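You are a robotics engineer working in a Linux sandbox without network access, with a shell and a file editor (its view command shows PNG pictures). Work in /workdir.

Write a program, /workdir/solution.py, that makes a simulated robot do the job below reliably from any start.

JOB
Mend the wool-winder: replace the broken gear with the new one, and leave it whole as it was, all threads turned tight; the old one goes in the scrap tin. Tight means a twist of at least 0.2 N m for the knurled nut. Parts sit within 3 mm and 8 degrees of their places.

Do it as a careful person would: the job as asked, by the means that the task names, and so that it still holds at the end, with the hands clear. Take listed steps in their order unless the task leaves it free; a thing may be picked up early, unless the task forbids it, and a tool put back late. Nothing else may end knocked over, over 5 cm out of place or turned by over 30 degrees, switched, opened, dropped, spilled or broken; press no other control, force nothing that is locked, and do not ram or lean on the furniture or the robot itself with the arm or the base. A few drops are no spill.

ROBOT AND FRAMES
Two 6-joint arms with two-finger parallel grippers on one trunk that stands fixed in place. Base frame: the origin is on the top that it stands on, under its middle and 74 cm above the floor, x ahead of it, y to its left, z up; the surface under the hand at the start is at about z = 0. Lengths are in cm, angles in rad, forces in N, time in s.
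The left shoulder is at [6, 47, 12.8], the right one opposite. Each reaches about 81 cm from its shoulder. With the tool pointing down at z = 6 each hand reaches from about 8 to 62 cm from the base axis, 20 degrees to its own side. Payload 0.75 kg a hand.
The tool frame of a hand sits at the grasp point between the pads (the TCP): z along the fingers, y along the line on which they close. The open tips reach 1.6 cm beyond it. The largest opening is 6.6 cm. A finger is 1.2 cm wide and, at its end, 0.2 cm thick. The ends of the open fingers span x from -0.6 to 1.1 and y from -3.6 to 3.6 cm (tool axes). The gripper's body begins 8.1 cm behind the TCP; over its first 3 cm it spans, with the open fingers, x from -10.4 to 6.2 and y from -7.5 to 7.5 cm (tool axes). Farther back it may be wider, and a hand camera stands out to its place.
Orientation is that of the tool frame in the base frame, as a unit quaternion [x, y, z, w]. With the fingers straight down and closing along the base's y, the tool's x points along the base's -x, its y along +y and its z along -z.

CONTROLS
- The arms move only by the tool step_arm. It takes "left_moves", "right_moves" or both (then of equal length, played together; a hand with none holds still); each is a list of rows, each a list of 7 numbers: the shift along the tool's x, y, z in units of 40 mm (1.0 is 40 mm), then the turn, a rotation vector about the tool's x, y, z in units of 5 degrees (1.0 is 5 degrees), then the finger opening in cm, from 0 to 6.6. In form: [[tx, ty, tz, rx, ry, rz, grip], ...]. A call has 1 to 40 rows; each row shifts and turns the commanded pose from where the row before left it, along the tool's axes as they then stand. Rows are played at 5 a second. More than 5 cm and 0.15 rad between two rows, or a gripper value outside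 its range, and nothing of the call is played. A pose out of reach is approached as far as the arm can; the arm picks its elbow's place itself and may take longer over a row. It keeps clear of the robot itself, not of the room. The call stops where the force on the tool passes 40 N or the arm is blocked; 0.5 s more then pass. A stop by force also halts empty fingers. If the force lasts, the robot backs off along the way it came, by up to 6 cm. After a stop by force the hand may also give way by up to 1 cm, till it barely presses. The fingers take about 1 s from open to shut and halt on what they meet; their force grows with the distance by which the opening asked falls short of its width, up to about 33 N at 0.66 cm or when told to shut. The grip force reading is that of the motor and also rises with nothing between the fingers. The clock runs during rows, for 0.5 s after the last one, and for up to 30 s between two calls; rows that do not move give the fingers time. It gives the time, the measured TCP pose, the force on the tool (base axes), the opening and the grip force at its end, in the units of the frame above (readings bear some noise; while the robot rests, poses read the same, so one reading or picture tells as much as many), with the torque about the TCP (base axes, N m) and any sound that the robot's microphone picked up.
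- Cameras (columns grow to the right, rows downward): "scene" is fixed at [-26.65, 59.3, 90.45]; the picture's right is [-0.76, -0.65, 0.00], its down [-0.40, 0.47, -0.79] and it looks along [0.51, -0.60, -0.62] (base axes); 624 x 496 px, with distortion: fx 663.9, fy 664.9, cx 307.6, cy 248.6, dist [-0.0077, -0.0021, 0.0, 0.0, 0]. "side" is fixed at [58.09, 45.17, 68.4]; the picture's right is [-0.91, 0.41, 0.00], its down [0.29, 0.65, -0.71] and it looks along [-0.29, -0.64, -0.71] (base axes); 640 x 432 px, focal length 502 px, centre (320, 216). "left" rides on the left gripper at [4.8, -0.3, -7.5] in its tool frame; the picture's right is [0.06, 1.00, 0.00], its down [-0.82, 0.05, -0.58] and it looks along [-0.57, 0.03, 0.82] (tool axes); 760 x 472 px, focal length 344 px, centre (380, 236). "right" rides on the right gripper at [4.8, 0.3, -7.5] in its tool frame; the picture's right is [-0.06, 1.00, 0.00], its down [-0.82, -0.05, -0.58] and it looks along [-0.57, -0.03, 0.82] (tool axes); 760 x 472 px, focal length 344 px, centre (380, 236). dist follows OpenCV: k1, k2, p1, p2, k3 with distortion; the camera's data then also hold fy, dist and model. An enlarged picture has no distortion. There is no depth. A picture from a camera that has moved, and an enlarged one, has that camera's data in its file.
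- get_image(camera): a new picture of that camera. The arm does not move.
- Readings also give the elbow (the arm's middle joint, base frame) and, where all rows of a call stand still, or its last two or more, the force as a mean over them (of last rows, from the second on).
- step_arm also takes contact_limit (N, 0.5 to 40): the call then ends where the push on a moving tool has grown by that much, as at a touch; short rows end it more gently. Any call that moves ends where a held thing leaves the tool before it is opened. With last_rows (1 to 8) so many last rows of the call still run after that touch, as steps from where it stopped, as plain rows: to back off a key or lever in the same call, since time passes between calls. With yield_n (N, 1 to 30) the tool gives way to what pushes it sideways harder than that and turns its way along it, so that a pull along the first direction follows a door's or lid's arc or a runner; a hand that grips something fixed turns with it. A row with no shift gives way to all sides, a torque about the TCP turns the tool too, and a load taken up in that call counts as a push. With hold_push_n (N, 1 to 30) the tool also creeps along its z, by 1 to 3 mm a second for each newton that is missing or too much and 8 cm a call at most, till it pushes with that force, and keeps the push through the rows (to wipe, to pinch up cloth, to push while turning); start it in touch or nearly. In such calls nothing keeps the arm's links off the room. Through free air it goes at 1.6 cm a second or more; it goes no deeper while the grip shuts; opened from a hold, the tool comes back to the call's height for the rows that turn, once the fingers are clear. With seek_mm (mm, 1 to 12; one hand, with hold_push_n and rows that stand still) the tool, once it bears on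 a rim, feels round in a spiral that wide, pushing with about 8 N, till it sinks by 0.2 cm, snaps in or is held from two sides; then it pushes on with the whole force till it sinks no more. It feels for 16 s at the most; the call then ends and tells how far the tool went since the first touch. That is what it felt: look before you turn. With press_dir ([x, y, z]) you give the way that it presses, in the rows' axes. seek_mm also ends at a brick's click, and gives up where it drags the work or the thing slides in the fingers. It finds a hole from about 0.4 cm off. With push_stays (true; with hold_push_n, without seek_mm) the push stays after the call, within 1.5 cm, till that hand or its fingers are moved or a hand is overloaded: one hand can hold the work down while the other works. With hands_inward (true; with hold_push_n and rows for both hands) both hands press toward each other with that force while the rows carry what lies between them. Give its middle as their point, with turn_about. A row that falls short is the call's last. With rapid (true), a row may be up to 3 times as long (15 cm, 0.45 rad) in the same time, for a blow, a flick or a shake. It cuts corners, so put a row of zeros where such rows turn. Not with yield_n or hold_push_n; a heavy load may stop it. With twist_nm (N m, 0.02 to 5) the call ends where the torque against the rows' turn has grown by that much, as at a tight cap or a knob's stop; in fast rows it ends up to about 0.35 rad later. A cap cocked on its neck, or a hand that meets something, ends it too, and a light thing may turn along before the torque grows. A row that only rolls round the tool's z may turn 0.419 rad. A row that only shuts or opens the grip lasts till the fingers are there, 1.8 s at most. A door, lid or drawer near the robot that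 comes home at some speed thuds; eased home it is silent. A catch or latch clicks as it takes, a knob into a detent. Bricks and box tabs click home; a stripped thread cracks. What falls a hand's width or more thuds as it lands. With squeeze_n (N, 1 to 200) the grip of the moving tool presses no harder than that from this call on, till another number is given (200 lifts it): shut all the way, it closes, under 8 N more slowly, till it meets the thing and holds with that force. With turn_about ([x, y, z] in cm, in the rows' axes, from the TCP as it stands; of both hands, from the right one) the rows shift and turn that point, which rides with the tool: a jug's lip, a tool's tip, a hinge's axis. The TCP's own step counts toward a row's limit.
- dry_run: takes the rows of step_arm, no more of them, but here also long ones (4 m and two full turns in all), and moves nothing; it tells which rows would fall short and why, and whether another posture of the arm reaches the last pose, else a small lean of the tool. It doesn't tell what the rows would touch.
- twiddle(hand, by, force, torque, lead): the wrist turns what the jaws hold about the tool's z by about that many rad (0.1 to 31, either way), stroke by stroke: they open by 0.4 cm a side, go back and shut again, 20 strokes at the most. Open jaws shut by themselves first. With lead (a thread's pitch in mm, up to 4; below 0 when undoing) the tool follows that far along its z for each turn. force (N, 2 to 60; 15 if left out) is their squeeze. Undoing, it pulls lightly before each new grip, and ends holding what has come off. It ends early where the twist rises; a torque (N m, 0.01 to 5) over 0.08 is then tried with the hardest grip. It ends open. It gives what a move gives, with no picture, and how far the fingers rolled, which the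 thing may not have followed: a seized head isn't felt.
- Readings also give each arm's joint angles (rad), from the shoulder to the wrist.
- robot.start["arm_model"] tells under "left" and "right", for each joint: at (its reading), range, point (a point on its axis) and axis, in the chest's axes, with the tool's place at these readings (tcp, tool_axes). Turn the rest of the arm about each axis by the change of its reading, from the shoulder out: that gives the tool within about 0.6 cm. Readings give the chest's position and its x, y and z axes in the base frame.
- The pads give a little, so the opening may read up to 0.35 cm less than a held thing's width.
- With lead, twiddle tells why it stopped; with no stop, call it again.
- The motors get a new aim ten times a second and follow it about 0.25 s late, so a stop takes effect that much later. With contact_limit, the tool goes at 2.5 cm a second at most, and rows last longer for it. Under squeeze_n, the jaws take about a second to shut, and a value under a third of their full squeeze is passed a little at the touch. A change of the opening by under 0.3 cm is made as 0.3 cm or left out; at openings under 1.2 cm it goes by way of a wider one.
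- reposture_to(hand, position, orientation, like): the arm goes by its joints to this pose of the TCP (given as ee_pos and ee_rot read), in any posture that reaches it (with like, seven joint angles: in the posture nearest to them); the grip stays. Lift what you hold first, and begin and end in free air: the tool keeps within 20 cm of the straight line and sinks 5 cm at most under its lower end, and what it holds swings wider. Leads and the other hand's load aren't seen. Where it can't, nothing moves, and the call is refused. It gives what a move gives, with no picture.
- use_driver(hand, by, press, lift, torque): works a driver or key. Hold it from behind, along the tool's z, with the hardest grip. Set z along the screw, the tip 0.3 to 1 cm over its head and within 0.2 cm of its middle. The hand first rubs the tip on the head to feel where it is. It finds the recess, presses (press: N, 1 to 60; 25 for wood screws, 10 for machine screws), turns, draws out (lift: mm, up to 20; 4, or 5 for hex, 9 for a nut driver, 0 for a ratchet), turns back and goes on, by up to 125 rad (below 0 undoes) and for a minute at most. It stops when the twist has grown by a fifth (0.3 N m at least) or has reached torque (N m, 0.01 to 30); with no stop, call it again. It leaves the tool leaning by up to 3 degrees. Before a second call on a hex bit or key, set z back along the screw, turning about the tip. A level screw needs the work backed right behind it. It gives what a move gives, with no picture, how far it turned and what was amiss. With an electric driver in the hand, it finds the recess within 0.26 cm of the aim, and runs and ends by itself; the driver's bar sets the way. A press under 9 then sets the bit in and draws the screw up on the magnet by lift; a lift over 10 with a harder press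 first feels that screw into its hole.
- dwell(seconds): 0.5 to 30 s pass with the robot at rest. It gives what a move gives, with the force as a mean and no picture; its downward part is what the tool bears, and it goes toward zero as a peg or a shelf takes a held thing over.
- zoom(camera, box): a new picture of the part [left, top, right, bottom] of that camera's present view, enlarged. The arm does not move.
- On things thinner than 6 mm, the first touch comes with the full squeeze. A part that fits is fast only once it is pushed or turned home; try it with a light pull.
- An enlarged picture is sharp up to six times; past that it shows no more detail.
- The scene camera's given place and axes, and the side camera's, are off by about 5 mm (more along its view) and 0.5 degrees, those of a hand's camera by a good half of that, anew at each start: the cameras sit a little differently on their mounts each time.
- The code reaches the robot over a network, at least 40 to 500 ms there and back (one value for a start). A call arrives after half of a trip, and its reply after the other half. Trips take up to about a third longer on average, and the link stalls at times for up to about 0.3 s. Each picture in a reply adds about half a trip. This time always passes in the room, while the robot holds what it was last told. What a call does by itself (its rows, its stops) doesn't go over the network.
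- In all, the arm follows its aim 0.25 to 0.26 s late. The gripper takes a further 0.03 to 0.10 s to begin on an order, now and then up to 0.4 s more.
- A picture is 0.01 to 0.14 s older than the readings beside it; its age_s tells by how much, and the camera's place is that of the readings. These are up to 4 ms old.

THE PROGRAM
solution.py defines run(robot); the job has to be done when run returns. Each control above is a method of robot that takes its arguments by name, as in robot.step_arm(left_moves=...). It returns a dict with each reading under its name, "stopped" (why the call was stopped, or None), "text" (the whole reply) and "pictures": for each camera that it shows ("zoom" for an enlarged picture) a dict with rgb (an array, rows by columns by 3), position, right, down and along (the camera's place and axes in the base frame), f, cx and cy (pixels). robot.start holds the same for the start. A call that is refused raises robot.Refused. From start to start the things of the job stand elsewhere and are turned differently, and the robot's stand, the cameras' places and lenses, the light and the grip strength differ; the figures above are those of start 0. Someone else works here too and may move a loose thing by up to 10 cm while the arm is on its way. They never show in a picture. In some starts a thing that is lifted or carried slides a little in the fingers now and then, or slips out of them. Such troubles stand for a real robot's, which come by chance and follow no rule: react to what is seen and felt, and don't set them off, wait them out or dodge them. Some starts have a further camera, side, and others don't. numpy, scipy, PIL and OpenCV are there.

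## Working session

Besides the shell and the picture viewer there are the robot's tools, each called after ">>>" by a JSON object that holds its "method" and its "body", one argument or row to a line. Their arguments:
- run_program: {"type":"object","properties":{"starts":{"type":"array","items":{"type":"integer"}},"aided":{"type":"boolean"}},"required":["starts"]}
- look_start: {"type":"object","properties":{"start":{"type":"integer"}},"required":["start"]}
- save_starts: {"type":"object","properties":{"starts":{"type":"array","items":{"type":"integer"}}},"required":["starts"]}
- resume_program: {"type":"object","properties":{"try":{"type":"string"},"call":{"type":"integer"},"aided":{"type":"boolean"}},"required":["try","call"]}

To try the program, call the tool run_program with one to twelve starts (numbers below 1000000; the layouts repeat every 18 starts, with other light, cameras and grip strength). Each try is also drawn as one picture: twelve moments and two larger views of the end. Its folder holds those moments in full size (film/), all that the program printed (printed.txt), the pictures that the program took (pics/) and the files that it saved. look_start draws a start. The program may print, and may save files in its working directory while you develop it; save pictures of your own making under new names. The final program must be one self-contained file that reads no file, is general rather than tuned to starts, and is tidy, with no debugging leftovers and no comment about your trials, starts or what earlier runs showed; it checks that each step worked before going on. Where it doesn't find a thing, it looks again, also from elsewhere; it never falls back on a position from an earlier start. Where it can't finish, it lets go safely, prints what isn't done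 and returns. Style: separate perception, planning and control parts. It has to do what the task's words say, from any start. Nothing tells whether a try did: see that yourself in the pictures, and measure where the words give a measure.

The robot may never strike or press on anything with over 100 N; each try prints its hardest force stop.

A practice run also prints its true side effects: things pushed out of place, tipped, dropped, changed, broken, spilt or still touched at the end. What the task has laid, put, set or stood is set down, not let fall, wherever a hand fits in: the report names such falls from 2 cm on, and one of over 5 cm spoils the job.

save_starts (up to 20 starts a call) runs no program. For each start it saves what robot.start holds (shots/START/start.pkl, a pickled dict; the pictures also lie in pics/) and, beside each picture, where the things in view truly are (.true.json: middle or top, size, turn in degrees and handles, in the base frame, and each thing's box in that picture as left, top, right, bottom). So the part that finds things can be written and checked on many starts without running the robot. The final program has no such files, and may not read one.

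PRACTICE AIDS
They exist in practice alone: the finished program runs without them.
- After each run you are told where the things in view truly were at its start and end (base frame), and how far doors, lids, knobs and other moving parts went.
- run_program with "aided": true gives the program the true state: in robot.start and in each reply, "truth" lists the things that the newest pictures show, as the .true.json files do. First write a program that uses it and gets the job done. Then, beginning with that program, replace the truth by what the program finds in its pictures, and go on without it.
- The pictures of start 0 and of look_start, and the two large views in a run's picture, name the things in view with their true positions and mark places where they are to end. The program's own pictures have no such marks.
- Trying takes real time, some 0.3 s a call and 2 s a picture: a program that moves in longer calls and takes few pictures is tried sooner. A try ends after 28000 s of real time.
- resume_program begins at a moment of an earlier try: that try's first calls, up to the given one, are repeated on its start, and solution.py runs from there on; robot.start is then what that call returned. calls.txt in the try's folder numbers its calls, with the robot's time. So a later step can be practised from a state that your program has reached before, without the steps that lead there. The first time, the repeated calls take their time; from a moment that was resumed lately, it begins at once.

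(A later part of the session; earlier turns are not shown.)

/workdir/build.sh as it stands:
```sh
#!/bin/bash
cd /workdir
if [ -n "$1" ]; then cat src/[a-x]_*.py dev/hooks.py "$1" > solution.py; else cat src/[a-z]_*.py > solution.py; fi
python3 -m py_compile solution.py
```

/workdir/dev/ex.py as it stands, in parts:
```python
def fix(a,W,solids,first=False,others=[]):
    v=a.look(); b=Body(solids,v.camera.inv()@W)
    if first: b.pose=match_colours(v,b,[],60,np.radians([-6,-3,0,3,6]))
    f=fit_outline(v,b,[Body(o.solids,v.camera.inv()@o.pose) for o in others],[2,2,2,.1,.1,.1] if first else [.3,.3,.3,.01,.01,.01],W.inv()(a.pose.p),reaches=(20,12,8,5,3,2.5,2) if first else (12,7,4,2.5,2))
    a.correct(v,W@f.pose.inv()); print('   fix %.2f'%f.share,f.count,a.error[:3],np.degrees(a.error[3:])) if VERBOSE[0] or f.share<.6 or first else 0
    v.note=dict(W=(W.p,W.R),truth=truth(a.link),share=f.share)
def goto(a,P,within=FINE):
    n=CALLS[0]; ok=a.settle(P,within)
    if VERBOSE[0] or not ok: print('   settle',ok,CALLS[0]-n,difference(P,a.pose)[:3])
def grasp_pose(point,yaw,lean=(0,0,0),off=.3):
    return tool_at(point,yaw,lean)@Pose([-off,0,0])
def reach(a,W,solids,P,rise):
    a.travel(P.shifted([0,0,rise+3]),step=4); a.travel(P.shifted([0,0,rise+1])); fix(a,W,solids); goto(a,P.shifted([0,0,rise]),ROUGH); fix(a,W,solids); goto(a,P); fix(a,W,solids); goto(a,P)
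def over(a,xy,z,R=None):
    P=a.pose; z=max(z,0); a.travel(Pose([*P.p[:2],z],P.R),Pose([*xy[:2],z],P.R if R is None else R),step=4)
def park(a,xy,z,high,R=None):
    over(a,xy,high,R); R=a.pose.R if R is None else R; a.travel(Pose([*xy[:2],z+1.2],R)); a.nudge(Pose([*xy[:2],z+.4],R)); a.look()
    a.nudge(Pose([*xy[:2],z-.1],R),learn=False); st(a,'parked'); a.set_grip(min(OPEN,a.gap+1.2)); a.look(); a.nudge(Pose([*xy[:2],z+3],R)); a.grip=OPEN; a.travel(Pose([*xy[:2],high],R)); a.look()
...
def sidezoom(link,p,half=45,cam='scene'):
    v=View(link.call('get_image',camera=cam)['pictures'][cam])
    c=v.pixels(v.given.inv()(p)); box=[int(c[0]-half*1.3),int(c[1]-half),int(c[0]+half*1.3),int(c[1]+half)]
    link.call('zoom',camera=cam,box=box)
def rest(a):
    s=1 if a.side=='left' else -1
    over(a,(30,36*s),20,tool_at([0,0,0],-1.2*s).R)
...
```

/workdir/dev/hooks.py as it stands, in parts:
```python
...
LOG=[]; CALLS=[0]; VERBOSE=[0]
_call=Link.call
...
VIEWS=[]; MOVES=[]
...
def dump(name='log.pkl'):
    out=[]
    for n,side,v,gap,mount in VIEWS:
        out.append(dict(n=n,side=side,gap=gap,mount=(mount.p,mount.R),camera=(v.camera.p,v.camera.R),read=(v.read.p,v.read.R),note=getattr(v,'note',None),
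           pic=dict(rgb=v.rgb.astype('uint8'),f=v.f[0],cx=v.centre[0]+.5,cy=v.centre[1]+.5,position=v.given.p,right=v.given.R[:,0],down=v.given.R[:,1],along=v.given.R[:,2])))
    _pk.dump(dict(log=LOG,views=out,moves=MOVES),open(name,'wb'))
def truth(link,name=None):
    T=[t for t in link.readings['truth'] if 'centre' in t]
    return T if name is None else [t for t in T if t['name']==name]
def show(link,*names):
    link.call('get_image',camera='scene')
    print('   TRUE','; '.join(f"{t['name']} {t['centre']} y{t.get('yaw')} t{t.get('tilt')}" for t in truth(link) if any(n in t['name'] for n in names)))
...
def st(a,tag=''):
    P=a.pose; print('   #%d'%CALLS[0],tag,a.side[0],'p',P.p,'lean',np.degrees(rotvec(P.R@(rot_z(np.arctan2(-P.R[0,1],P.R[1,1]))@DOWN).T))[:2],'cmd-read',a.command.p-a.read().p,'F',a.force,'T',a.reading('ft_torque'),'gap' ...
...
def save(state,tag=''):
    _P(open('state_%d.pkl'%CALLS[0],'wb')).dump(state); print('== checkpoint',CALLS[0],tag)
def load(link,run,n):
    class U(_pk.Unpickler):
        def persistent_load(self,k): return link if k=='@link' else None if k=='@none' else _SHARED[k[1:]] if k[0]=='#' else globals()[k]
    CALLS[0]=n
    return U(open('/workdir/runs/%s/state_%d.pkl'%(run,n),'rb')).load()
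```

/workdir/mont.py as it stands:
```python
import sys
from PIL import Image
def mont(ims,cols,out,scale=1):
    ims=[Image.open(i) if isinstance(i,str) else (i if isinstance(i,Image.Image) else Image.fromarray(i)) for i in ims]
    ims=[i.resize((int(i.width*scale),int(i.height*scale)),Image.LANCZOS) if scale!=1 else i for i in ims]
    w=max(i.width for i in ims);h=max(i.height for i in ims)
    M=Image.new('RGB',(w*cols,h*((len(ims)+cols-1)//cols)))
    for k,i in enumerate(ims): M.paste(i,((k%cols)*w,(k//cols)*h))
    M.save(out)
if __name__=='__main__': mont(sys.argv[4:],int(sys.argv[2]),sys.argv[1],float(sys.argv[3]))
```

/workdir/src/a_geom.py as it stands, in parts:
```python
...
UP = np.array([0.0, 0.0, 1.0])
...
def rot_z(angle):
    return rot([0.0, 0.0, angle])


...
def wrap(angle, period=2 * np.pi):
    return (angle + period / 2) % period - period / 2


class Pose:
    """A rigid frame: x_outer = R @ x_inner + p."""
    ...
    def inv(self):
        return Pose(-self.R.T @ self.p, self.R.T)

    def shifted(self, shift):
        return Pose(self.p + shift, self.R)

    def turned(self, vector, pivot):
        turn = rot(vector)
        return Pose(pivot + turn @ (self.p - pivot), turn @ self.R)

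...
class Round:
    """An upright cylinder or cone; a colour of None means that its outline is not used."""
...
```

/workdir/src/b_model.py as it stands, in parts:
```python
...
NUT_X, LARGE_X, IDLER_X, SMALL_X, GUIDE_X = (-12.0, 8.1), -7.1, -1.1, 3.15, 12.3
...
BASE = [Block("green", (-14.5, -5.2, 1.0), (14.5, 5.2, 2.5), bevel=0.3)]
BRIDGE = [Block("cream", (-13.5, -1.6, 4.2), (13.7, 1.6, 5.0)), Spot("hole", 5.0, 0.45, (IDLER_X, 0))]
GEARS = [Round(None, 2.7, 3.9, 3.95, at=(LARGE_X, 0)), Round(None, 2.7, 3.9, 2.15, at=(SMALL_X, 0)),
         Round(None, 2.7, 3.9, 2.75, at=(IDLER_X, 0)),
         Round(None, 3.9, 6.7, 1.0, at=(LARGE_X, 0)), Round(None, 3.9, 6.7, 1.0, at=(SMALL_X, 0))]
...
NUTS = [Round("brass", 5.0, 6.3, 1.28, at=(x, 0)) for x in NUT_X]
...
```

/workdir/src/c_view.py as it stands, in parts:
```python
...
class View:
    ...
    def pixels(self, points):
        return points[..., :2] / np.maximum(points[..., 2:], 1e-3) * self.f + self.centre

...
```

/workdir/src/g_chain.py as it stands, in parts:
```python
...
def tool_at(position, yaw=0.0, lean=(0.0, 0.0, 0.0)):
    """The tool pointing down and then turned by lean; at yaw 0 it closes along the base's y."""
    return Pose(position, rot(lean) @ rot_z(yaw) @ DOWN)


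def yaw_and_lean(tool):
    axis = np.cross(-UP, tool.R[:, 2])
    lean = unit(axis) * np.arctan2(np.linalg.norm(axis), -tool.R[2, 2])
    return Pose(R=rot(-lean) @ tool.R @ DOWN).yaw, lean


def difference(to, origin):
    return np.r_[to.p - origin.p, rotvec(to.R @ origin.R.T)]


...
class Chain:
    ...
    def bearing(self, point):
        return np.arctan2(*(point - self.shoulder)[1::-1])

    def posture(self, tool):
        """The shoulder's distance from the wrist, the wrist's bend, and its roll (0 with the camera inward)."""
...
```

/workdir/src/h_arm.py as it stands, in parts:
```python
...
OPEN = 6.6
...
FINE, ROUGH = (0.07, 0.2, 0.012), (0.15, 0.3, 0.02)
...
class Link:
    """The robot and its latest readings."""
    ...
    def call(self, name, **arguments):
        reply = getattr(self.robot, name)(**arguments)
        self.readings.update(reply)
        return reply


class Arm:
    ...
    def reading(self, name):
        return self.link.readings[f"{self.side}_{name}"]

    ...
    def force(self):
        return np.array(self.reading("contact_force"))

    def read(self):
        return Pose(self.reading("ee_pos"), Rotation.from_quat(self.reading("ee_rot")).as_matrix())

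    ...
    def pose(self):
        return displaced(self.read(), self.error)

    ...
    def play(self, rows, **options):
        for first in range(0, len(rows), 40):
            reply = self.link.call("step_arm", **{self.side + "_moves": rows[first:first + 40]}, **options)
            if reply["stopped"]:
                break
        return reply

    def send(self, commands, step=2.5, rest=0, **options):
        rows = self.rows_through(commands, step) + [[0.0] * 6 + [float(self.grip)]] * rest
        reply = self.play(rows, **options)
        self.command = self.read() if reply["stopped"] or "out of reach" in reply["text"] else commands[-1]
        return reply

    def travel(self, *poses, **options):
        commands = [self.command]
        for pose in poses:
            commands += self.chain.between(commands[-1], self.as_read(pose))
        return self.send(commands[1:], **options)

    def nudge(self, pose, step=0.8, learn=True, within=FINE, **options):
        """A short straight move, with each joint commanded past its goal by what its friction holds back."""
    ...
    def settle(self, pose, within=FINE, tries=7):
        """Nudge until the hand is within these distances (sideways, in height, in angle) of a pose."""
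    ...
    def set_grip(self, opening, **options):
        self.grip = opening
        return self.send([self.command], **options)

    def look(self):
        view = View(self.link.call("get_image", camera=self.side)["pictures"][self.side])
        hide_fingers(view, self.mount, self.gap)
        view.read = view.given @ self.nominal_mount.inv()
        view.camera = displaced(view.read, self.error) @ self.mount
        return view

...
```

>>> {"method": "resume_program", "body": {
  "try": "014_start12",
  "call": 82,
  "aided": true
}}

```text
start 12: the program crashed; ended at 241 s after 87 calls; force stops 1, the hardest at 48 N; side effects: none; picture: runs/015_start12/film.png
truly, at the start (base frame, cm): winder base middle [29.9, -3.2, 3.5], turned -84.0 degrees; large gear middle [29.2, 3.9, 5.3], turned -84.0 degrees; small gear middle [30.2, -6.4, 5.3], turned -84.0 degrees; new gear middle [37.4, -24.5, 1.5], turned 130.0 degrees; bridge plate middle [29.9, -3.3, 4.6], turned -84.0 degrees; yarn guide middle [31.1, -15.4, 7.3], turned -84.0 degrees; winding cone middle [30.2, -6.4, 11.2], turned -84.0 degrees; knurled nut middle [28.8, 8.8, 5.6], turned -84.0 degrees; knurled nut middle [30.7, -11.3, 5.6], turned -84.0 degrees; push-on crank middle [29.0, 5.9, 8.5], turned -84.0 degrees; push-on turntable middle [30.2, -6.4, 8.7], turned -84.0 degrees; broken gear middle [29.9, -2.1, 3.3], turned -73.0 degrees; scrap tin top [45.1, 18.8, 1.3], turned -88.0 degrees; scrap tin middle [45.1, 18.8, 2.3], turned -88.0 degrees; winder board middle [45.3, -3.7, 1.7], turned -88.0 degrees; winder leaflet middle [61.2, -3.2, 14.2], turned -88.0 degrees
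truly, at the end (base frame, cm): winder base middle [30.0, -3.2, 3.5], turned -84.0 degrees; large gear middle [29.3, 3.9, 5.3], turned -86.0 degrees; small gear middle [30.3, -6.3, 5.3], turned -84.0 degrees; new gear middle [37.5, -24.5, 1.5], turned 130.0 degrees; bridge plate middle [30.0, -3.3, 4.6], turned -84.0 degrees; yarn guide middle [46.9, -23.7, 5.6], turned -85.0 degrees; winding cone middle [39.6, -37.4, 4.4], turned -84.0 degrees; knurled nut middle [28.8, 8.8, 5.6], turned -84.0 degrees; knurled nut middle [30.8, -11.2, 5.6], turned -84.0 degrees; push-on crank middle [25.7, 25.2, 2.7], turned -86.0 degrees; push-on turntable middle [23.8, -37.9, 2.9], turned -84.0 degrees; broken gear middle [30.0, -2.1, 3.3], turned -72.0 degrees; scrap tin top [45.1, 18.8, 1.3], turned -88.0 degrees; winder board middle [45.3, -3.7, 1.7], turned -88.0 degrees; scrap tin middle [45.1, 18.8, 2.3], turned -88.0 degrees; small t-shirt middle [31.1, 48.9, 3.2], its own corners (two of the hem, then the upper outer ends) [[23.2, 48.5, 0.1], [30.4, 49.3, 0.1], [36.0, 39.1, 0.1], [25.6, 56.6, 0.1]], the middle of its top edge [39.5, 46.7, 0.5], 20% lying open
-0.48 -0.54]
   #121 step_arm {} | stopped in row 4 (right hand): the force on the tool passed its limit at 48 N (the readings are from after the stop); the commanded pose is now the measured one | 
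   #121 touch r p [28.89 -3.72  7.31] lean [30.67  5.18] cmd-read [0. 0. 0.] F [-6.1 -1.3  3.7] T [-0.07, -0.39, -0.23] gap 0.91 0.1
   #122 hold r p [29.38 -3.65  7.16] lean [31.63  4.28] cmd-read [-0.49 -0.07 -1.05] F [-1.5  0.   8.9] T [-0.35, 0.13, 0.14] gap 0.0 0.1
   #138 shut l p [29.23  4.26  8.39] lean [-14.85  -1.58] cmd-read [-0.29 -0.09  1.3 ] F [-1.9  4.6  0. ] T [-0.25, -0.13, 0.03] gap 2.48 32.7
== checkpoint 138 
   #148 step_arm {} | None | heard: pop
   pull  z0.22 F[ 0. -1. -8.] h8 | z0.24 F[-1.  0. -8.] h8 | z0.25 F[ -1.  -0. -11.] h9 | z0.27 F[ -1.  -0. -14.] h9 | z0.28 F[ -2.   0. -17.] h8 | z0.28 F[ -0.  -2. -18.] h9 |POP z1.15 F[-0.  1. -7.] h8
   TRUE winder base [30.0, -3.2, 3.5] y-84.0 t0; push-on crank [29.2, 5.8, 9.6] y-87.0 t1
   #153 step_arm {} | None | right hand out of reach, approached as far as the arm can: row 4 (row 4: joint 6 at its end (1 is at the shoulder); short by 1.3 cm and 0.017 rad)
   #161 parked l p [25.9  23.97  2.52] lean [-14.45  -0.8 ] cmd-read [-0.13  0.18 -0.28] F [-4.7  4.1  9.6] T [0.37, 0.39, -0.09] gap 2.48 32.5
   TRUE winder base [30.0, -3.2, 3.5] y-84.0 t0; yarn guide [46.9, -23.7, 5.6] y-85.0 t0; push-on crank [25.7, 25.2, 2.7] y-86.0 t0
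Traceback (most recent call last):
  File "solution.py", line 880, in run
    sidezoom(link,L.pose.p,40); park(L,(26,24),P.p[2]-5.8,15); show(link,'base','crank','guide'); sidezoom(link,[26,24,2],40); save((L,R,W))
                                                                                                  ~~~~~~~~^^^^^^^^^^^^^^^^^^^
  File "solution.py", line 838, in sidezoom
    link.call('zoom',camera=cam,box=box)
    ~~~~~~~~~^^^^^^^^^^^^^^^^^^^^^^^^^^^
  File "solution.py", line 747, in _logged
    r=_call(self,name,**kw)
  File "solution.py", line 613, in call
    reply = getattr(self.robot, name)(**arguments)
Refused: 517 is not a number from 0 to 496
```

```bash
cd /workdir; cut -c1-600 runs/015_start12/printed.txt
```

```text
   found [ 47.28 -23.64   0.  ] 0.96 127
   found [ 47.23 -23.65   0.  ] 0.73 97
   #103 holder r p [ 47.53 -23.63  10.08] lean [-0.08  0.16] cmd-read [ 0.01 -0.   -0.37] F [-1.4 -1.   3.1] T [-0.1, 0.22, -0.01] gap 1.65 33.0
   hold plan (np.float64(2.7219443284035756), np.float64(-0.004114293083532061), (0.3, 0, 5), np.float64(0.0), 30, np.float64(135.0))
   settle False 7 [ 0.44 -0.48 -0.54]
   #121 step_arm {} | stopped in row 4 (right hand): the force on the tool passed its limit at 48 N (the readings are from after the stop); the commanded pose is now the measured one | 
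   #121 touch r p [28.89 -3.72  7.31] lean [30.67  5.18] cmd-read [0. 0. 0.] F [-6.1 -1.3  3.7] T [-0.07, -0.39, -0.23] gap 0.91 0.1
   #122 hold r p [29.38 -3.65  7.16] lean [31.63  4.28] cmd-read [-0.49 -0.07 -1.05] F [-1.5  0.   8.9] T [-0.35, 0.13, 0.14] gap 0.0 0.1
   #138 shut l p [29.23  4.26  8.39] lean [-14.85  -1.58] cmd-read [-0.29 -0.09  1.3 ] F [-1.9  4.6  0. ] T [-0.25, -0.13, 0.03] gap 2.48 32.7
== checkpoint 138 
   #148 step_arm {} | None | heard: pop
   pull  z0.22 F[ 0. -1. -8.] h8 | z0.24 F[-1.  0. -8.] h8 | z0.25 F[ -1.  -0. -11.] h9 | z0.27 F[ -1.  -0. -14.] h9 | z0.28 F[ -2.   0. -17.] h8 | z0.28 F[ -0.  -2. -18.] h9 |POP z1.15 F[-0.  1. -7.] h8
   TRUE winder base [30.0, -3.2, 3.5] y-84.0 t0; push-on crank [29.2, 5.8, 9.6] y-87.0 t1
   #153 step_arm {} | None | right hand out of reach, approached as far as the arm can: row 4 (row 4: joint 6 at its end (1 is at the shoulder); short by 1.3 cm and 0.017 rad)
   #161 parked l p [25.9  23.97  2.52] lean [-14.45  -0.8 ] cmd-read [-0.13  0.18 -0.28] F [-4.7  4.1  9.6] T [0.37, 0.39, -0.09] gap 2.48 32.5
   TRUE winder base [30.0, -3.2, 3.5] y-84.0 t0; yarn guide [46.9, -23.7, 5.6] y-85.0 t0; push-on crank [25.7, 25.2, 2.7] y-86.0 t0
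Traceback (most recent call last):
  File "solution.py", line 880, in run
    sidezoom(link,L.pose.p,40); park(L,(26,24),P.p[2]-5.8,15); show(link,'base','crank','guide'); sidezoom(link,[26,24,2],40); save((L,R,W))
                                                                                                  ~~~~~~~~^^^^^^^^^^^^^^^^^^^
  File "solution.py", line 838, in sidezoom
    link.call('zoom',camera=cam,box=box)
    ~~~~~~~~~^^^^^^^^^^^^^^^^^^^^^^^^^^^
  File "solution.py", line 747, in _logged
    r=_call(self,name,**kw)
  File "solution.py", line 613, in call
    reply = getattr(self.robot, name)(**arguments)
Refused: 517 is not a number from 0 to 496
```

```bash
cd /workdir && tail -3 runs/015_start12/calls.txt
python3 - <<'EOF'
s=open('/workdir/dev/hooks.py').read()
s=s.replace("    r=_call(self,name,**kw)\n    LOG.append(dict(n=CALLS[0],","    t0=_t.time(); r=_call(self,name,**kw)\n    LOG.append(dict(n=CALLS[0],real=_t.time()-t0,t0=t0,")
open('/workdir/dev/hooks.py','w').write(s)
s=open('/workdir/dev/ex.py').read()
s=s.replace("c=v.pixels(v.given.inv()(p)); box","c=np.clip(v.pixels(v.given.inv()(p)),(half*1.3,half),(v.width-half*1.3,v.height-half)); box")
open('/workdir/dev/ex.py','w').write(s)
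EOF
cat dev/ex.py - > dev/e2.py <<'EOF'
HUBS=[Round(None,3.9,7.8,.8,at=(x,0)) for x in (LARGE_X,SMALL_X)]
def unscrew(a,W,S,u,yaw,link):
    P=grasp_pose(W([u,0,6.8]),yaw,off=0.1); a.grip=4.6; over(a,P.p,14,P.R); reach(a,W,S,P,2); a.set_grip(0,squeeze_n=200); st(a,'shut'); a.look()
    for by in (-3.14,-6.28,-20):
        r=link.call('twiddle',hand=a.side,by=by,force=30,lead=-1.25); st(a,'twiddled'); show(link,'nut','base'); a.look()
        if a.gap<2.7: break
    c=a.read(); link.call('step_arm',**{a.side+'_moves':[[0,0,0,0,0,0,0]]*2}); print('   zero rows moved',difference(a.read(),c)); a.command=a.read(); a.grip=0
    a.send([a.command.shifted([0,0,1.2])],rest=1); st(a,'lifted'); show(link,'nut','base'); a.look()
def run(robot):
  try:
    link=Link(robot); L,R,W=load(link,'015_start12',138); y=W.yaw; CALLS[0]=169
    for a in (L,R): a.command=a.read(); a.grip=OPEN
    S=BASE+BRIDGE+GEARS[:3]+HUBS+NUTS
    unscrew(L,W,S,NUT_X[0],y+np.pi/2,link); save((L,R,W))
  finally: dump()
EOF
./build.sh dev/e2.py
```

```text
166 240.0 s get_image
167 240.4 s get_image
168 240.9 s get_image
```

```bash
cd /workdir && sed -i 's/CALLS\[0\]=169/CALLS[0]=168/' dev/e2.py && ./build.sh dev/e2.py
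```

```text
(no output)
```

>>> {"method": "resume_program", "body": {
  "try": "015_start12",
  "call": 168,
  "aided": true
}}

```text
start 12: the program ran to its end; ended at 316 s after 26 calls; force stops 1, the hardest at 48 N; side effects: winder nut0 is still touched; picture: runs/016_start12/film.png
truly, at the start (base frame, cm): winder base middle [29.9, -3.2, 3.5], turned -84.0 degrees; large gear middle [29.2, 3.9, 5.3], turned -84.0 degrees; small gear middle [30.2, -6.4, 5.3], turned -84.0 degrees; new gear middle [37.4, -24.5, 1.5], turned 130.0 degrees; bridge plate middle [29.9, -3.3, 4.6], turned -84.0 degrees; yarn guide middle [31.1, -15.4, 7.3], turned -84.0 degrees; winding cone middle [30.2, -6.4, 11.2], turned -84.0 degrees; knurled nut middle [28.8, 8.8, 5.6], turned -84.0 degrees; knurled nut middle [30.7, -11.3, 5.6], turned -84.0 degrees; push-on crank middle [29.0, 5.9, 8.5], turned -84.0 degrees; push-on turntable middle [30.2, -6.4, 8.7], turned -84.0 degrees; broken gear middle [29.9, -2.1, 3.3], turned -73.0 degrees; scrap tin top [45.1, 18.8, 1.3], turned -88.0 degrees; scrap tin middle [45.1, 18.8, 2.3], turned -88.0 degrees; winder board middle [45.3, -3.7, 1.7], turned -88.0 degrees; winder leaflet middle [61.2, -3.2, 14.2], turned -88.0 degrees
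truly, at the end (base frame, cm): winder base middle [30.0, -2.9, 3.6], turned -85.0 degrees; large gear middle [29.4, 4.2, 5.5], turned -87.0 degrees; small gear middle [30.3, -6.0, 5.4], turned -84.0 degrees; new gear middle [37.5, -24.5, 1.5], turned 130.0 degrees; bridge plate middle [30.1, -3.0, 4.7], turned -85.0 degrees; yarn guide middle [46.9, -23.7, 5.6], turned -85.0 degrees; winding cone middle [39.6, -37.4, 4.4], turned -84.0 degrees; knurled nut middle [28.9, 9.0, 5.9], turned 26.0 degrees; knurled nut middle [30.8, -11.0, 5.7], turned -84.0 degrees; push-on crank middle [25.7, 25.2, 2.7], turned -86.0 degrees; push-on turntable middle [23.8, -37.9, 2.9], turned -84.0 degrees; broken gear middle [30.0, -1.8, 3.5], turned -72.0 degrees; scrap tin top [45.1, 18.8, 1.3], turned -88.0 degrees; scrap tin middle [45.1, 18.8, 2.3], turned -88.0 degrees; winder board middle [45.3, -3.7, 1.7], turned -88.0 degrees; winder leaflet middle [61.2, -3.3, 14.2], turned -88.0 degrees
   #186 shut l p [28.89  8.79  6.84] lean [0.42 0.23] cmd-read [-0.61 -0.12 -0.8 ] F [-0.5  3.8  0.2] T [0.22, 0.08, -0.02] gap 2.48 32.8
   #188 twiddle {'hand': 'left', 'by': -3.14, 'force': 30, 'lead': -1.25} | the arm has no room for the strokes | fingers rolled: -2.147 / strokes: 6 / stopped: the arm has no room for the strokes
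   #188 twiddled l p [28.84  8.84  6.81] lean [-0.16  0.98] cmd-read [-0.56 -0.17 -0.77] F [-0.4 -5.7  3.6] T [0.52, -0.2, -0.08] gap 2.48 33.8
   TRUE winder base [30.0, -3.2, 3.5] y-84.0 t0; knurled nut [28.8, 8.7, 5.7] y25.0 t0; knurled nut [30.8, -11.3, 5.6] y-84.0 t0
   zero rows moved [0. 0. 0. 0. 0. 0.]
   #192 lifted l p [28.86  9.14  6.99] lean [0.65 1.42] cmd-read [-0.02 -0.3   1.02] F [ -5.4   5.3 -12.6] T [-0.11, -0.38, 0.02] gap 2.48 32.5
   TRUE winder base [30.0, -2.9, 3.6] y-84.0 t1; knurled nut [28.9, 9.0, 5.9] y26.0 t1; knurled nut [30.8, -11.0, 5.7] y-84.0 t1
== checkpoint 194
```

```bash
cd /workdir; cut -c1-700 runs/016_start12/printed.txt; python3 - <<'EOF'
import pickle
L=pickle.load(open('/workdir/runs/016_start12/log.pkl','rb'))['log']; t=None
print(' '.join('%s:%.1f/%.1f'%(l['name'][:4],l['real'],l['r']['time']-p['r']['time']) for p,l in zip(L,L[1:])))
EOF
```

```text
   #186 shut l p [28.89  8.79  6.84] lean [0.42 0.23] cmd-read [-0.61 -0.12 -0.8 ] F [-0.5  3.8  0.2] T [0.22, 0.08, -0.02] gap 2.48 32.8
   #188 twiddle {'hand': 'left', 'by': -3.14, 'force': 30, 'lead': -1.25} | the arm has no room for the strokes | fingers rolled: -2.147 / strokes: 6 / stopped: the arm has no room for the strokes
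   #188 twiddled l p [28.84  8.84  6.81] lean [-0.16  0.98] cmd-read [-0.56 -0.17 -0.77] F [-0.4 -5.7  3.6] T [0.52, -0.2, -0.08] gap 2.48 33.8
   TRUE winder base [30.0, -3.2, 3.5] y-84.0 t0; knurled nut [28.8, 8.7, 5.7] y25.0 t0; knurled nut [30.8, -11.3, 5.6] y-84.0 t0
   zero rows moved [0. 0. 0. 0. 0. 0.]
   #192 lifted l p [28.86  9.14  6.99] lean [0.65 1.42] cmd-read [-0.02 -0.3   1.02] F [ -5.4   5.3 -12.6] T [-0.11, -0.38, 0.02] gap 2.48 32.5
   TRUE winder base [30.0, -2.9, 3.6] y-84.0 t1; knurled nut [28.9, 9.0, 5.9] y26.0 t1; knurled nut [30.8, -11.0, 5.7] y-84.0 t1
== checkpoint 194 Traceback (most recent call last):
  File "<stdin>", line 3, in <module>
  File "<stdin>", line 3, in <genexpr>
KeyError: 'time'
```

```bash
cd /workdir; python3 - <<'EOF'
import pickle
L=pickle.load(open('/workdir/runs/016_start12/log.pkl','rb'))['log']; t=None
print(' '.join('%s:%.1f'%(l['name'][:4],l['real']) for l in L))
for l in L:
    if l['n'] in (186,188): print(l['r']['text'])
EOF
tail -28 runs/016_start12/calls.txt | tr '\n' ';'; ls runs/016_start12/pics/*.png | tail -12;  python3 mont.py v/a.png 2 1 $(ls runs/016_start12/pics/*left.png | tail -4)
```

```text
step:3.3 step:0.9 step:0.9 get_:0.7 step:2.0 step:1.5 step:1.1 step:1.0 get_:0.7 step:1.9 step:1.2 step:0.9 step:0.9 step:0.8 get_:0.9 step:1.1 step:1.0 step:3.2 get_:1.6 twid:130.0 get_:2.1 get_:2.4 step:5.9 step:5.1 get_:1.6 get_:2.0
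time: 263.0
left_ee_pos: [28.48, 7.8, 6.9]
left_ee_rot: [-0.036, 0.999, -0.014, 0.011]
left_contact_force: [-0.5, 3.8, 0.2]
left_mean force: [-2.06, 4.82, -0.94]
left_ft_torque: [0.22, 0.08, -0.02]
left_finger_gap: 2.48
left_grasp_force: 32.8
left_joint angles: [1.052, 0.386, 0.0, 1.578, -0.005, 1.145, 1.126]
left_elbow: [14.31, 32.4, 38.4]
right_ee_pos: [30.04, -3.9, 17.37]
right_ee_rot: [0.883, 0.379, 0.091, -0.261]
right_contact_force: [3.5, 3.4, -2.2]
right_mean force: [3.01, 4.07, -3.23]
right_ft_torque: [-0.05, 0.1, 0.06]
right_finger_gap: 6.58
right_grasp_force: 0.0
right_joint angles: [0.92, 0.195, 0.0, 1.604, 0.445, 0.951, 3.063]
right_elbow: [13.11, -37.69, 41.11]
left joints allow a turn about the tool's z of: [4.189, -1.92]
chest position: [0.0, 0.01, 12.8]
chest axes: [[1.0, 0.0, 0.0], [0.0, 1.0, 0.0], [0.0, 0.0, 1.0]]
stops so far: 1, the hardest at 48 N
time: 311.9
left_ee_pos: [28.43, 7.85, 6.87]
left_ee_rot: [0.846, -0.533, 0.014, 0.013]
left_contact_force: [-0.4, -5.7, 3.6]
left_ft_torque: [0.52, -0.2, -0.08]
left_finger_gap: 2.48
left_grasp_force: 33.8
left_joint angles: [1.047, 0.382, 0.0, 1.587, 0.01, 1.136, 3.06]
left_elbow: [14.41, 32.5, 38.4]
right_ee_pos: [30.03, -3.91, 17.38]
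right_ee_rot: [0.883, 0.379, 0.091, -0.261]
right_contact_force: [-3.3, -3.5, -2.2]
right_ft_torque: [0.14, -0.22, -0.1]
right_finger_gap: 6.58
right_grasp_force: 0.0
right_joint angles: [0.92, 0.194, 0.0, 1.604, 0.445, 0.951, 3.061]
right_elbow: [13.11, -37.69, 41.11]
chest position: [0.0, 0.01, 12.8]
chest axes: [[1.0, 0.0, 0.0], [0.0, 1.0, 0.0], [0.0, 0.0, 1.0]]
stops so far: 1, the hardest at 48 N
fingers rolled: -2.147
strokes: 6
stopped: the arm has no room for the strokes
167 240.4 s get_image;168 240.9 s get_image;169 244.6 s step_arm;170 245.6 s step_arm;171 246.6 s step_arm;172 246.8 s get_image;173 249.0 s step_arm;174 250.6 s step_arm;175 251.8 s step_arm;176 252.9 s step_arm;177 253.2 s get_image;178 255.2 s step_arm;179 256.1 s step_arm;180 257.1 s step_arm;181 258.2 s step_arm;182 259.2 s step_arm;183 259.5 s get_image;184 260.6 s step_arm;185 261.6 s step_arm;186 263.0 s step_arm;187 263.2 s get_image;188 311.9 s twiddle;189 312.2 s get_image;190 312.6 s get_image;191 313.9 s step_arm;192 315.1 s step_arm;193 315.4 s get_image;194 315.8 s get_image;runs/016_start12/pics/201_scene.png
runs/016_start12/pics/205_left.png
runs/016_start12/pics/210_left.png
runs/016_start12/pics/217_left.png
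runs/016_start12/pics/221_left.png
runs/016_start12/pics/224_scene.png
runs/016_start12/pics/225_left.png
runs/016_start12/pics/228_scene.png
runs/016_start12/pics/229_left.png
```

View /workdir/v/a.png

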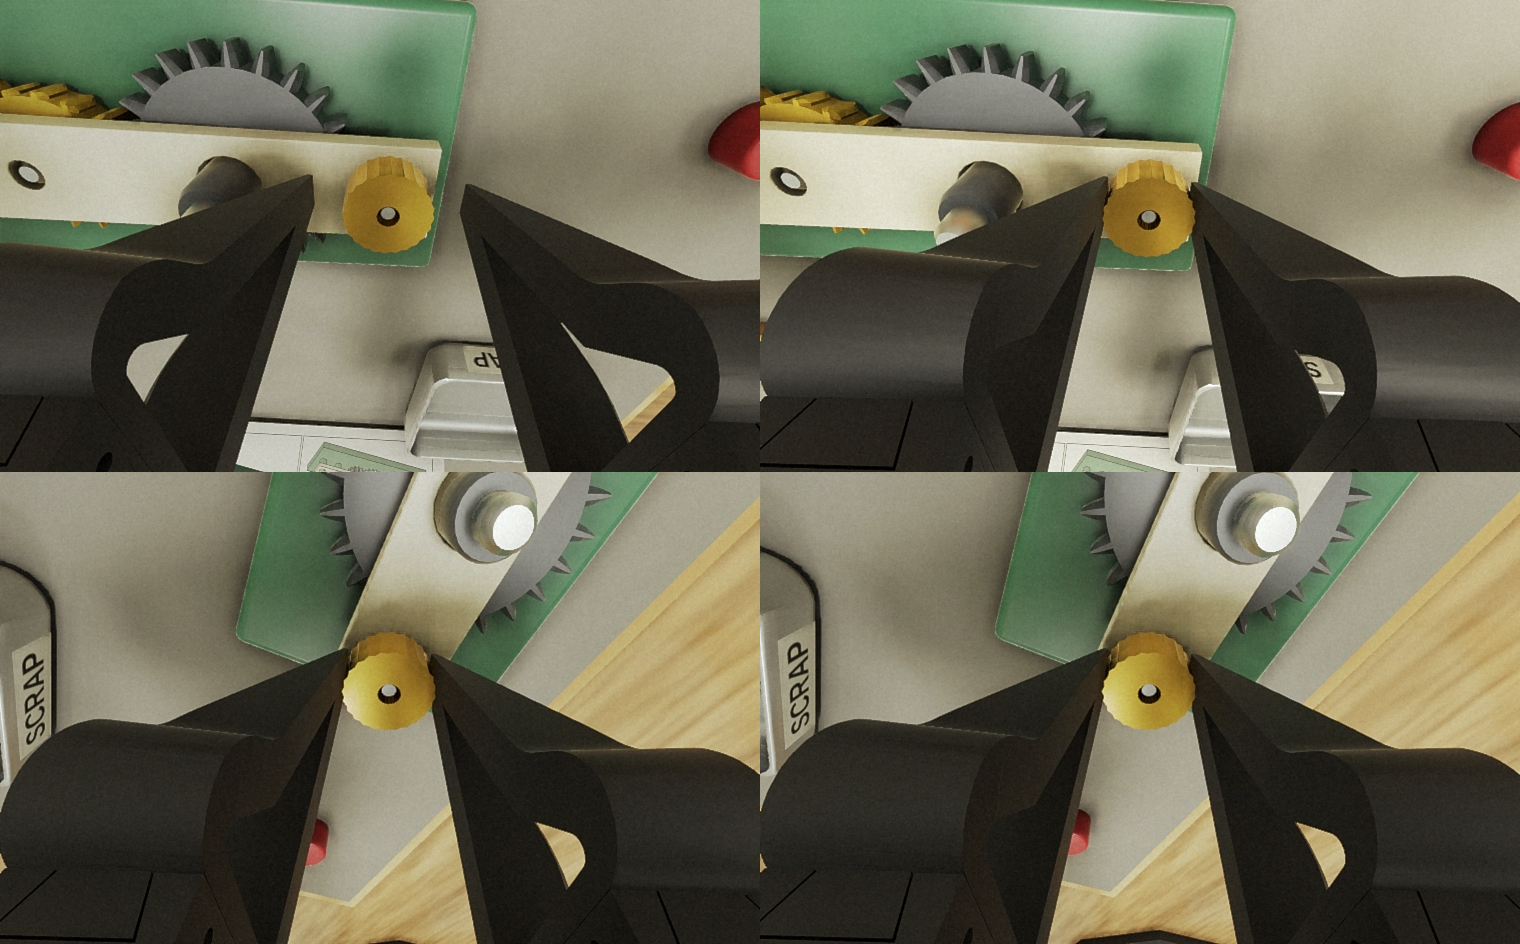

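```bash
cd /workdir
cat >> dev/ex.py <<'EOF'
HUBS=[Round(None,3.9,7.8,.8,at=(x,0)) for x in (LARGE_X,SMALL_X)]
def spin(a,angle,rise=0,per=.41,**o):
    n=int(np.ceil(abs(angle)/per)); rows=[[0,0,0,0,0,float(-np.degrees(angle/n)/5),float(a.grip)]]*n
    if rise: rows.insert(n//2,[0,0,-rise/4,0,0,0,float(a.grip)])
    r=a.play(rows,**o)
    a.command=a.read() if r['stopped'] else a.command@Pose([0,0,-rise],rot_z(-angle)); return r
def roll(a): return a.chain.posture(a.command)[2]
def tr(link,name,near=None):
    T=truth(link,name); t=T[0] if near is None else min(T,key=lambda t:np.linalg.norm(np.array(t['centre'])-near))
    return np.array(t['centre']),t['yaw'],t['tilt']
def lift_to(a,P,dz): a.nudge(P.shifted([0,0,dz]),learn=False)
def servo(a,link,name,goal,yaw=None,n=3):
    for k in range(n):
        a.look(); VIEWS[-1][2].note=dict(truth=truth(link),held=name); c,y,t=tr(link,name,a.pose.p); d=goal-c; dy=0 if yaw is None else wrap(yaw-np.radians(y))
        print('   servo',name,d,'%.0f'%np.degrees(dy),t)
        if np.hypot(*d[:2])<.09 and abs(d[2])<.25 and abs(dy)<.02: break
        P=tool_at(a.pose.p,yaw_and_lean(a.pose)[0]); goto(a,P.turned(dy*UP,c).shifted(d))
def down(a,link,name,dz,steps=2):
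    P=a.pose
    for k in range(1,steps+1):
        a.nudge(P.shifted([0,0,-dz*k/steps]),learn=False,step=.3); a.look(); VIEWS[-1][2].note=dict(truth=truth(link),held=name); print('   down',name,tr(link,name,a.pose.p),'z %.2f'%(a.pose.p[2]-P.p[2]),a.force)
def release(a,up=3):
    a.set_grip(min(OPEN,a.gap+1)); a.nudge(a.pose.shifted([0,0,up]),learn=False)
def pick_true(a,link,name,near,z,yaw,gap,off=.25,squeeze=200):
    link.call('get_image',camera='scene'); a.grip=gap; P=grasp_pose([*near[:2],z],yaw,off=off); over(a,P.p,13,P.R); a.travel(P.shifted([0,0,3.5])); a.look(); goto(a,P.shifted([0,0,1.8]),ROUGH); a.look(); goto(a,P); a.look()
    a.set_grip(0,squeeze_n=squeeze); st(a,'shut '+name); a.look(); lift_to(a,P,2.5); a.look(); print('   lifted',tr(link,name,a.pose.p)); return P
EOF
cat dev/ex.py - > dev/e2.py <<'EOF'
def unscrew(a,W,S,u,link):
    c=W([u,0,6.85]); P=grasp_pose(c,a.chain.bearing(c)-2.7,off=0.0); a.grip=3.8; over(a,P.p,14,P.R); reach(a,W,S,P,1.8); z0=a.pose.p[2]
    for k in range(9):
        a.set_grip(0,squeeze_n=200); a.nudge(a.pose.shifted([0,0,.03]),learn=False,within=(.07,.02,.01)) if k==0 else 0
        spin(a,2.8-roll(a),.15); a.look(); z=a.pose.p[2]-z0; print('   stroke',k,'dz %.2f'%z,a.command.p-a.read().p,a.force,a.reading('ft_torque'),a.gap,tr(link,'knurled nut',c),tr(link,'winder base'))
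        if k>=1:
            C=a.command; a.send([C.shifted([0,0,.45])],rest=1); up=a.pose.p[2]-z0-z; print('      test %.2f'%up,a.force)
            if up>.28 and a.force[2]>-10: break
            a.send([C])
        a.grip=3.5; a.send([a.command],rest=0); spin(a,-5.6)
    a.nudge(a.pose.shifted([0,0,1.5]),learn=False); a.look(); st(a,'off'); print(tr(link,'knurled nut',c),tr(link,'winder base'))
    return a.pose.p[2]-(tr(link,'knurled nut',c)[0][2]-.65)
def run(robot):
  try:
    link=Link(robot); L,R,W=load(link,'015_start12',138); y=W.yaw; CALLS[0]=168
    for a in (L,R): a.command=a.read(); a.grip=OPEN
    spin(R,1.0); rest(R)
    S=BASE+BRIDGE+GEARS[:3]+HUBS+NUTS
    h=unscrew(L,W,S,NUT_X[0],link); park(L,(36,20),.9+h,11); show(link,'nut'); S=S[:-2]+S[-1:]
    L.travel(tool_at(W([IDLER_X,0,11]),y)); fix(L,W,S); rest(L); save((L,R,W))
    h=unscrew(R,W,S,NUT_X[1],link); park(R,(25,-26),.9+h,11); show(link,'nut'); S=S[:-1]; save((L,R,W))
    P=grasp_pose(W([-.3,0,5.75]),y); R.grip=5; over(R,P.p,13,P.R); reach(R,W,S,P,1.8); R.set_grip(0); st(R,'bridge'); R.look(); save((L,R,W))
    for dz in (.5,1.2,2,3.2,4.5):
        lift_to(R,P,dz); R.look(); VIEWS[-1][2].note=dict(truth=truth(link),held='bridge plate'); print('   up',dz,R.force,[tr(link,n) for n in ('bridge plate','large gear','small gear','winder base')])
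    park(R,(40,-5),5.75-3.3,11,tool_at([0,0,0],-np.pi/2).R); show(link,'bridge','gear'); save((L,R,W))
    for u,v,z,dy in ((-7,0,14,np.pi/2),(0,0,12,np.pi/2),(8,0,12,np.pi/2),(-1,0,10,0),(-1,0,10,np.pi*.9)):
        R.travel(tool_at(W([u,v-2,z]),y+dy),step=4); fix(R,W,BASE+HUBS+GEARS[:3])
    rest(R); sidezoom(link,W([-4,0,4]),60); sidezoom(link,W([6,0,4]),60); save((L,R,W))
  finally: dump()
EOF
./build.sh dev/e2.py
```

```text
(no output)
```

>>> {"method": "resume_program", "body": {
  "try": "015_start12",
  "call": 168,
  "aided": true
}}

```text
start 12: the program ran to its end; ended at 625 s after 242 calls; force stops 1, the hardest at 48 N; side effects: none; picture: runs/017_start12/film.png
truly, at the start (base frame, cm): winder base middle [29.9, -3.2, 3.5], turned -84.0 degrees; large gear middle [29.2, 3.9, 5.3], turned -84.0 degrees; small gear middle [30.2, -6.4, 5.3], turned -84.0 degrees; new gear middle [37.4, -24.5, 1.5], turned 130.0 degrees; bridge plate middle [29.9, -3.3, 4.6], turned -84.0 degrees; yarn guide middle [31.1, -15.4, 7.3], turned -84.0 degrees; winding cone middle [30.2, -6.4, 11.2], turned -84.0 degrees; knurled nut middle [28.8, 8.8, 5.6], turned -84.0 degrees; knurled nut middle [30.7, -11.3, 5.6], turned -84.0 degrees; push-on crank middle [29.0, 5.9, 8.5], turned -84.0 degrees; push-on turntable middle [30.2, -6.4, 8.7], turned -84.0 degrees; broken gear middle [29.9, -2.1, 3.3], turned -73.0 degrees; scrap tin top [45.1, 18.8, 1.3], turned -88.0 degrees; scrap tin middle [45.1, 18.8, 2.3], turned -88.0 degrees; winder board middle [45.3, -3.7, 1.7], turned -88.0 degrees; winder leaflet middle [61.2, -3.2, 14.2], turned -88.0 degrees
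truly, at the end (base frame, cm): winder base middle [30.1, -3.2, 3.5], turned -84.0 degrees; large gear middle [29.3, 3.9, 5.3], turned -86.0 degrees; small gear middle [30.4, -6.4, 5.3], turned -85.0 degrees; new gear middle [37.5, -24.5, 1.5], turned 130.0 degrees; bridge plate middle [40.3, -4.9, 1.8], turned -91.0 degrees; yarn guide middle [46.9, -23.7, 5.6], turned -85.0 degrees; winding cone middle [39.7, -37.4, 4.4], turned -84.0 degrees; knurled nut middle [37.9, 7.4, 2.0], turned -102.0 degrees; knurled nut middle [37.8, -12.7, 2.0], turned -114.0 degrees; push-on crank middle [25.7, 25.2, 2.7], turned -86.0 degrees; push-on turntable middle [23.8, -37.9, 2.9], turned -84.0 degrees; broken gear middle [30.0, -2.1, 3.3], turned -72.0 degrees; scrap tin top [45.2, 18.8, 1.3], turned -88.0 degrees; small t-shirt middle [31.1, 48.9, 3.2], its own corners (two of the hem, then the upper outer ends) [[23.2, 48.5, 0.1], [30.4, 49.3, 0.1], [36.0, 39.1, 0.1], [25.6, 56.6, 0.1]], the middle of its top edge [39.5, 46.7, 0.5], 20% lying open; salon towel middle [29.1, -57.4, 3.1], its own corners [[23.9, -46.5, 0.3], [31.6, -58.4, 0.3], [25.6, -67.9, 0.3], [33.1, -49.4, 1.2]], 18% lying open; scrap tin middle [45.2, 18.8, 2.3], turned -88.0 degrees
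[-0.01 -0.15 -0.77] [-0.1  3.8 -2.6] [-0.11, -0.01, 0.03] 2.45 (array([ 30.8, -11.3,   6.3]), -37.0, 0) (array([30.1, -3.2,  3.5]), -84.0, 0)
      test 0.14 [-0.8  1.3 -6.6]
   stroke 7 dz 0.79 [ 0.   -0.13 -0.77] [ 2.4  5.9 -0.6] [-0.26, 0.15, 0.04] 2.45 (array([ 30.9, -11.3,   6.3]), -78.0, 0) (array([30.1, -3.2,  3.5]), -84.0, 0)
      test 0.01 [-2.5 -0.4 -5.1]
   stroke 8 dz 0.87 [ 0.07 -0.12 -0.7 ] [2.9 5.8 0.2] [-0.2, 0.13, 0.03] 2.45 (array([ 30.9, -11.3,   6.3]), -120.0, 0) (array([30.1, -3.2,  3.5]), -84.0, 0)
      test 0.09 [-1.5  1.9 -2.7]
   #346 off r p [ 31.28 -11.44   9.67] lean [0.16 0.02] cmd-read [-0.04 -0.03  0.1 ] F [ 0.4  0.5 -6.7] T [0.26, -0.13, -0.06] gap 3.46 0.1
(array([ 30.9, -11.3,   6.2]), -113.0, 0) (array([30.1, -3.2,  3.5]), -84.0, 0)
   #351 parked r p [ 25.08 -25.96   5.08] lean [ 1.1  -0.37] cmd-read [-0.37 -0.3  -1.44] F [-1.3 -2.3  3.5] T [-0.07, 0.05, 0.04] gap 3.46 0.0
   TRUE knurled nut [28.9, 8.8, 6.2] y-97.0 t0; knurled nut [30.9, -11.3, 6.2] y-113.0 t0
== checkpoint 357 
   #373 bridge r p [29.88 -3.15  5.7 ] lean [-0.28 -0.03] cmd-read [-0.07 -0.18 -0.42] F [3.7 6.8 0.2] T [-0.03, 0.28, 0.01] gap 3.15 33.1
== checkpoint 374 
   up 0.5 [ 3.3  9.2 -5.8] [(array([30.1, -3.4,  5.2]), -84.0, 0), (array([29.4,  3.9,  5.3]), -87.0, 0), (array([30.4, -6.4,  5.3]), -84.0, 0), (array([30.1, -3.2,  3.5]), -84.0, 0)]
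   up 1.2 [ 3.9 11.7 -8.5] [(array([30.1, -3.4,  5.3]), -84.0, 0), (array([29.4,  3.9,  5.3]), -87.0, 0), (array([30.4, -6.4,  5.3]), -84.0, 0), (array([30.1, -3.2,  3.5]), -84.0, 0)]
   up 2 [-0.8  3.6 -9.6] [(array([30.2, -3.4,  6.4]), -84.0, 0), (array([29.4,  3.8,  5.3]), -87.0, 0), (array([30.4, -6.4,  5.3]), -84.0, 0), (array([30.1, -3.2,  3.5]), -84.0, 0)]
   up 3.2 [ 3.5  8.5 -4.3] [(array([30.5, -3.5,  7.9]), -85.0, 0), (array([29.3,  3.9,  5.3]), -86.0, 0), (array([30.4, -6.4,  5.3]), -85.0, 0), (array([30.1, -3.2,  3.5]), -84.0, 0)]
   up 4.5 [ 2.   1.2 -7.6] [(array([30.2, -3.4,  9. ]), -84.0, 0), (array([29.3,  3.9,  5.3]), -86.0, 0), (array([30.4, -6.4,  5.3]), -85.0, 0), (array([30.1, -3.2,  3.5]), -84.0, 0)]
   #389 parked r p [40.42 -4.85  3.12] lean [ 0.41 -0.26] cmd-read [-0.62 -0.49 -3.3 ] F [-10.8 -14.4  10.3] T [0.18, -0.18, 0.0] gap 3.15 33.2
   TRUE large gear [29.3, 3.9, 5.3] y-86.0 t0; small gear [30.4, -6.4, 5.3] y-85.0 t0; new gear [37.5, -24.5, 1.5] y130.0 t0; bridge plate [40.3, -4.9, 1.8] y-91.0 t21; broken gear [30.0, -2.1, 3.3] y-72.0 t0
== checkpoint 395 
== checkpoint 410
```

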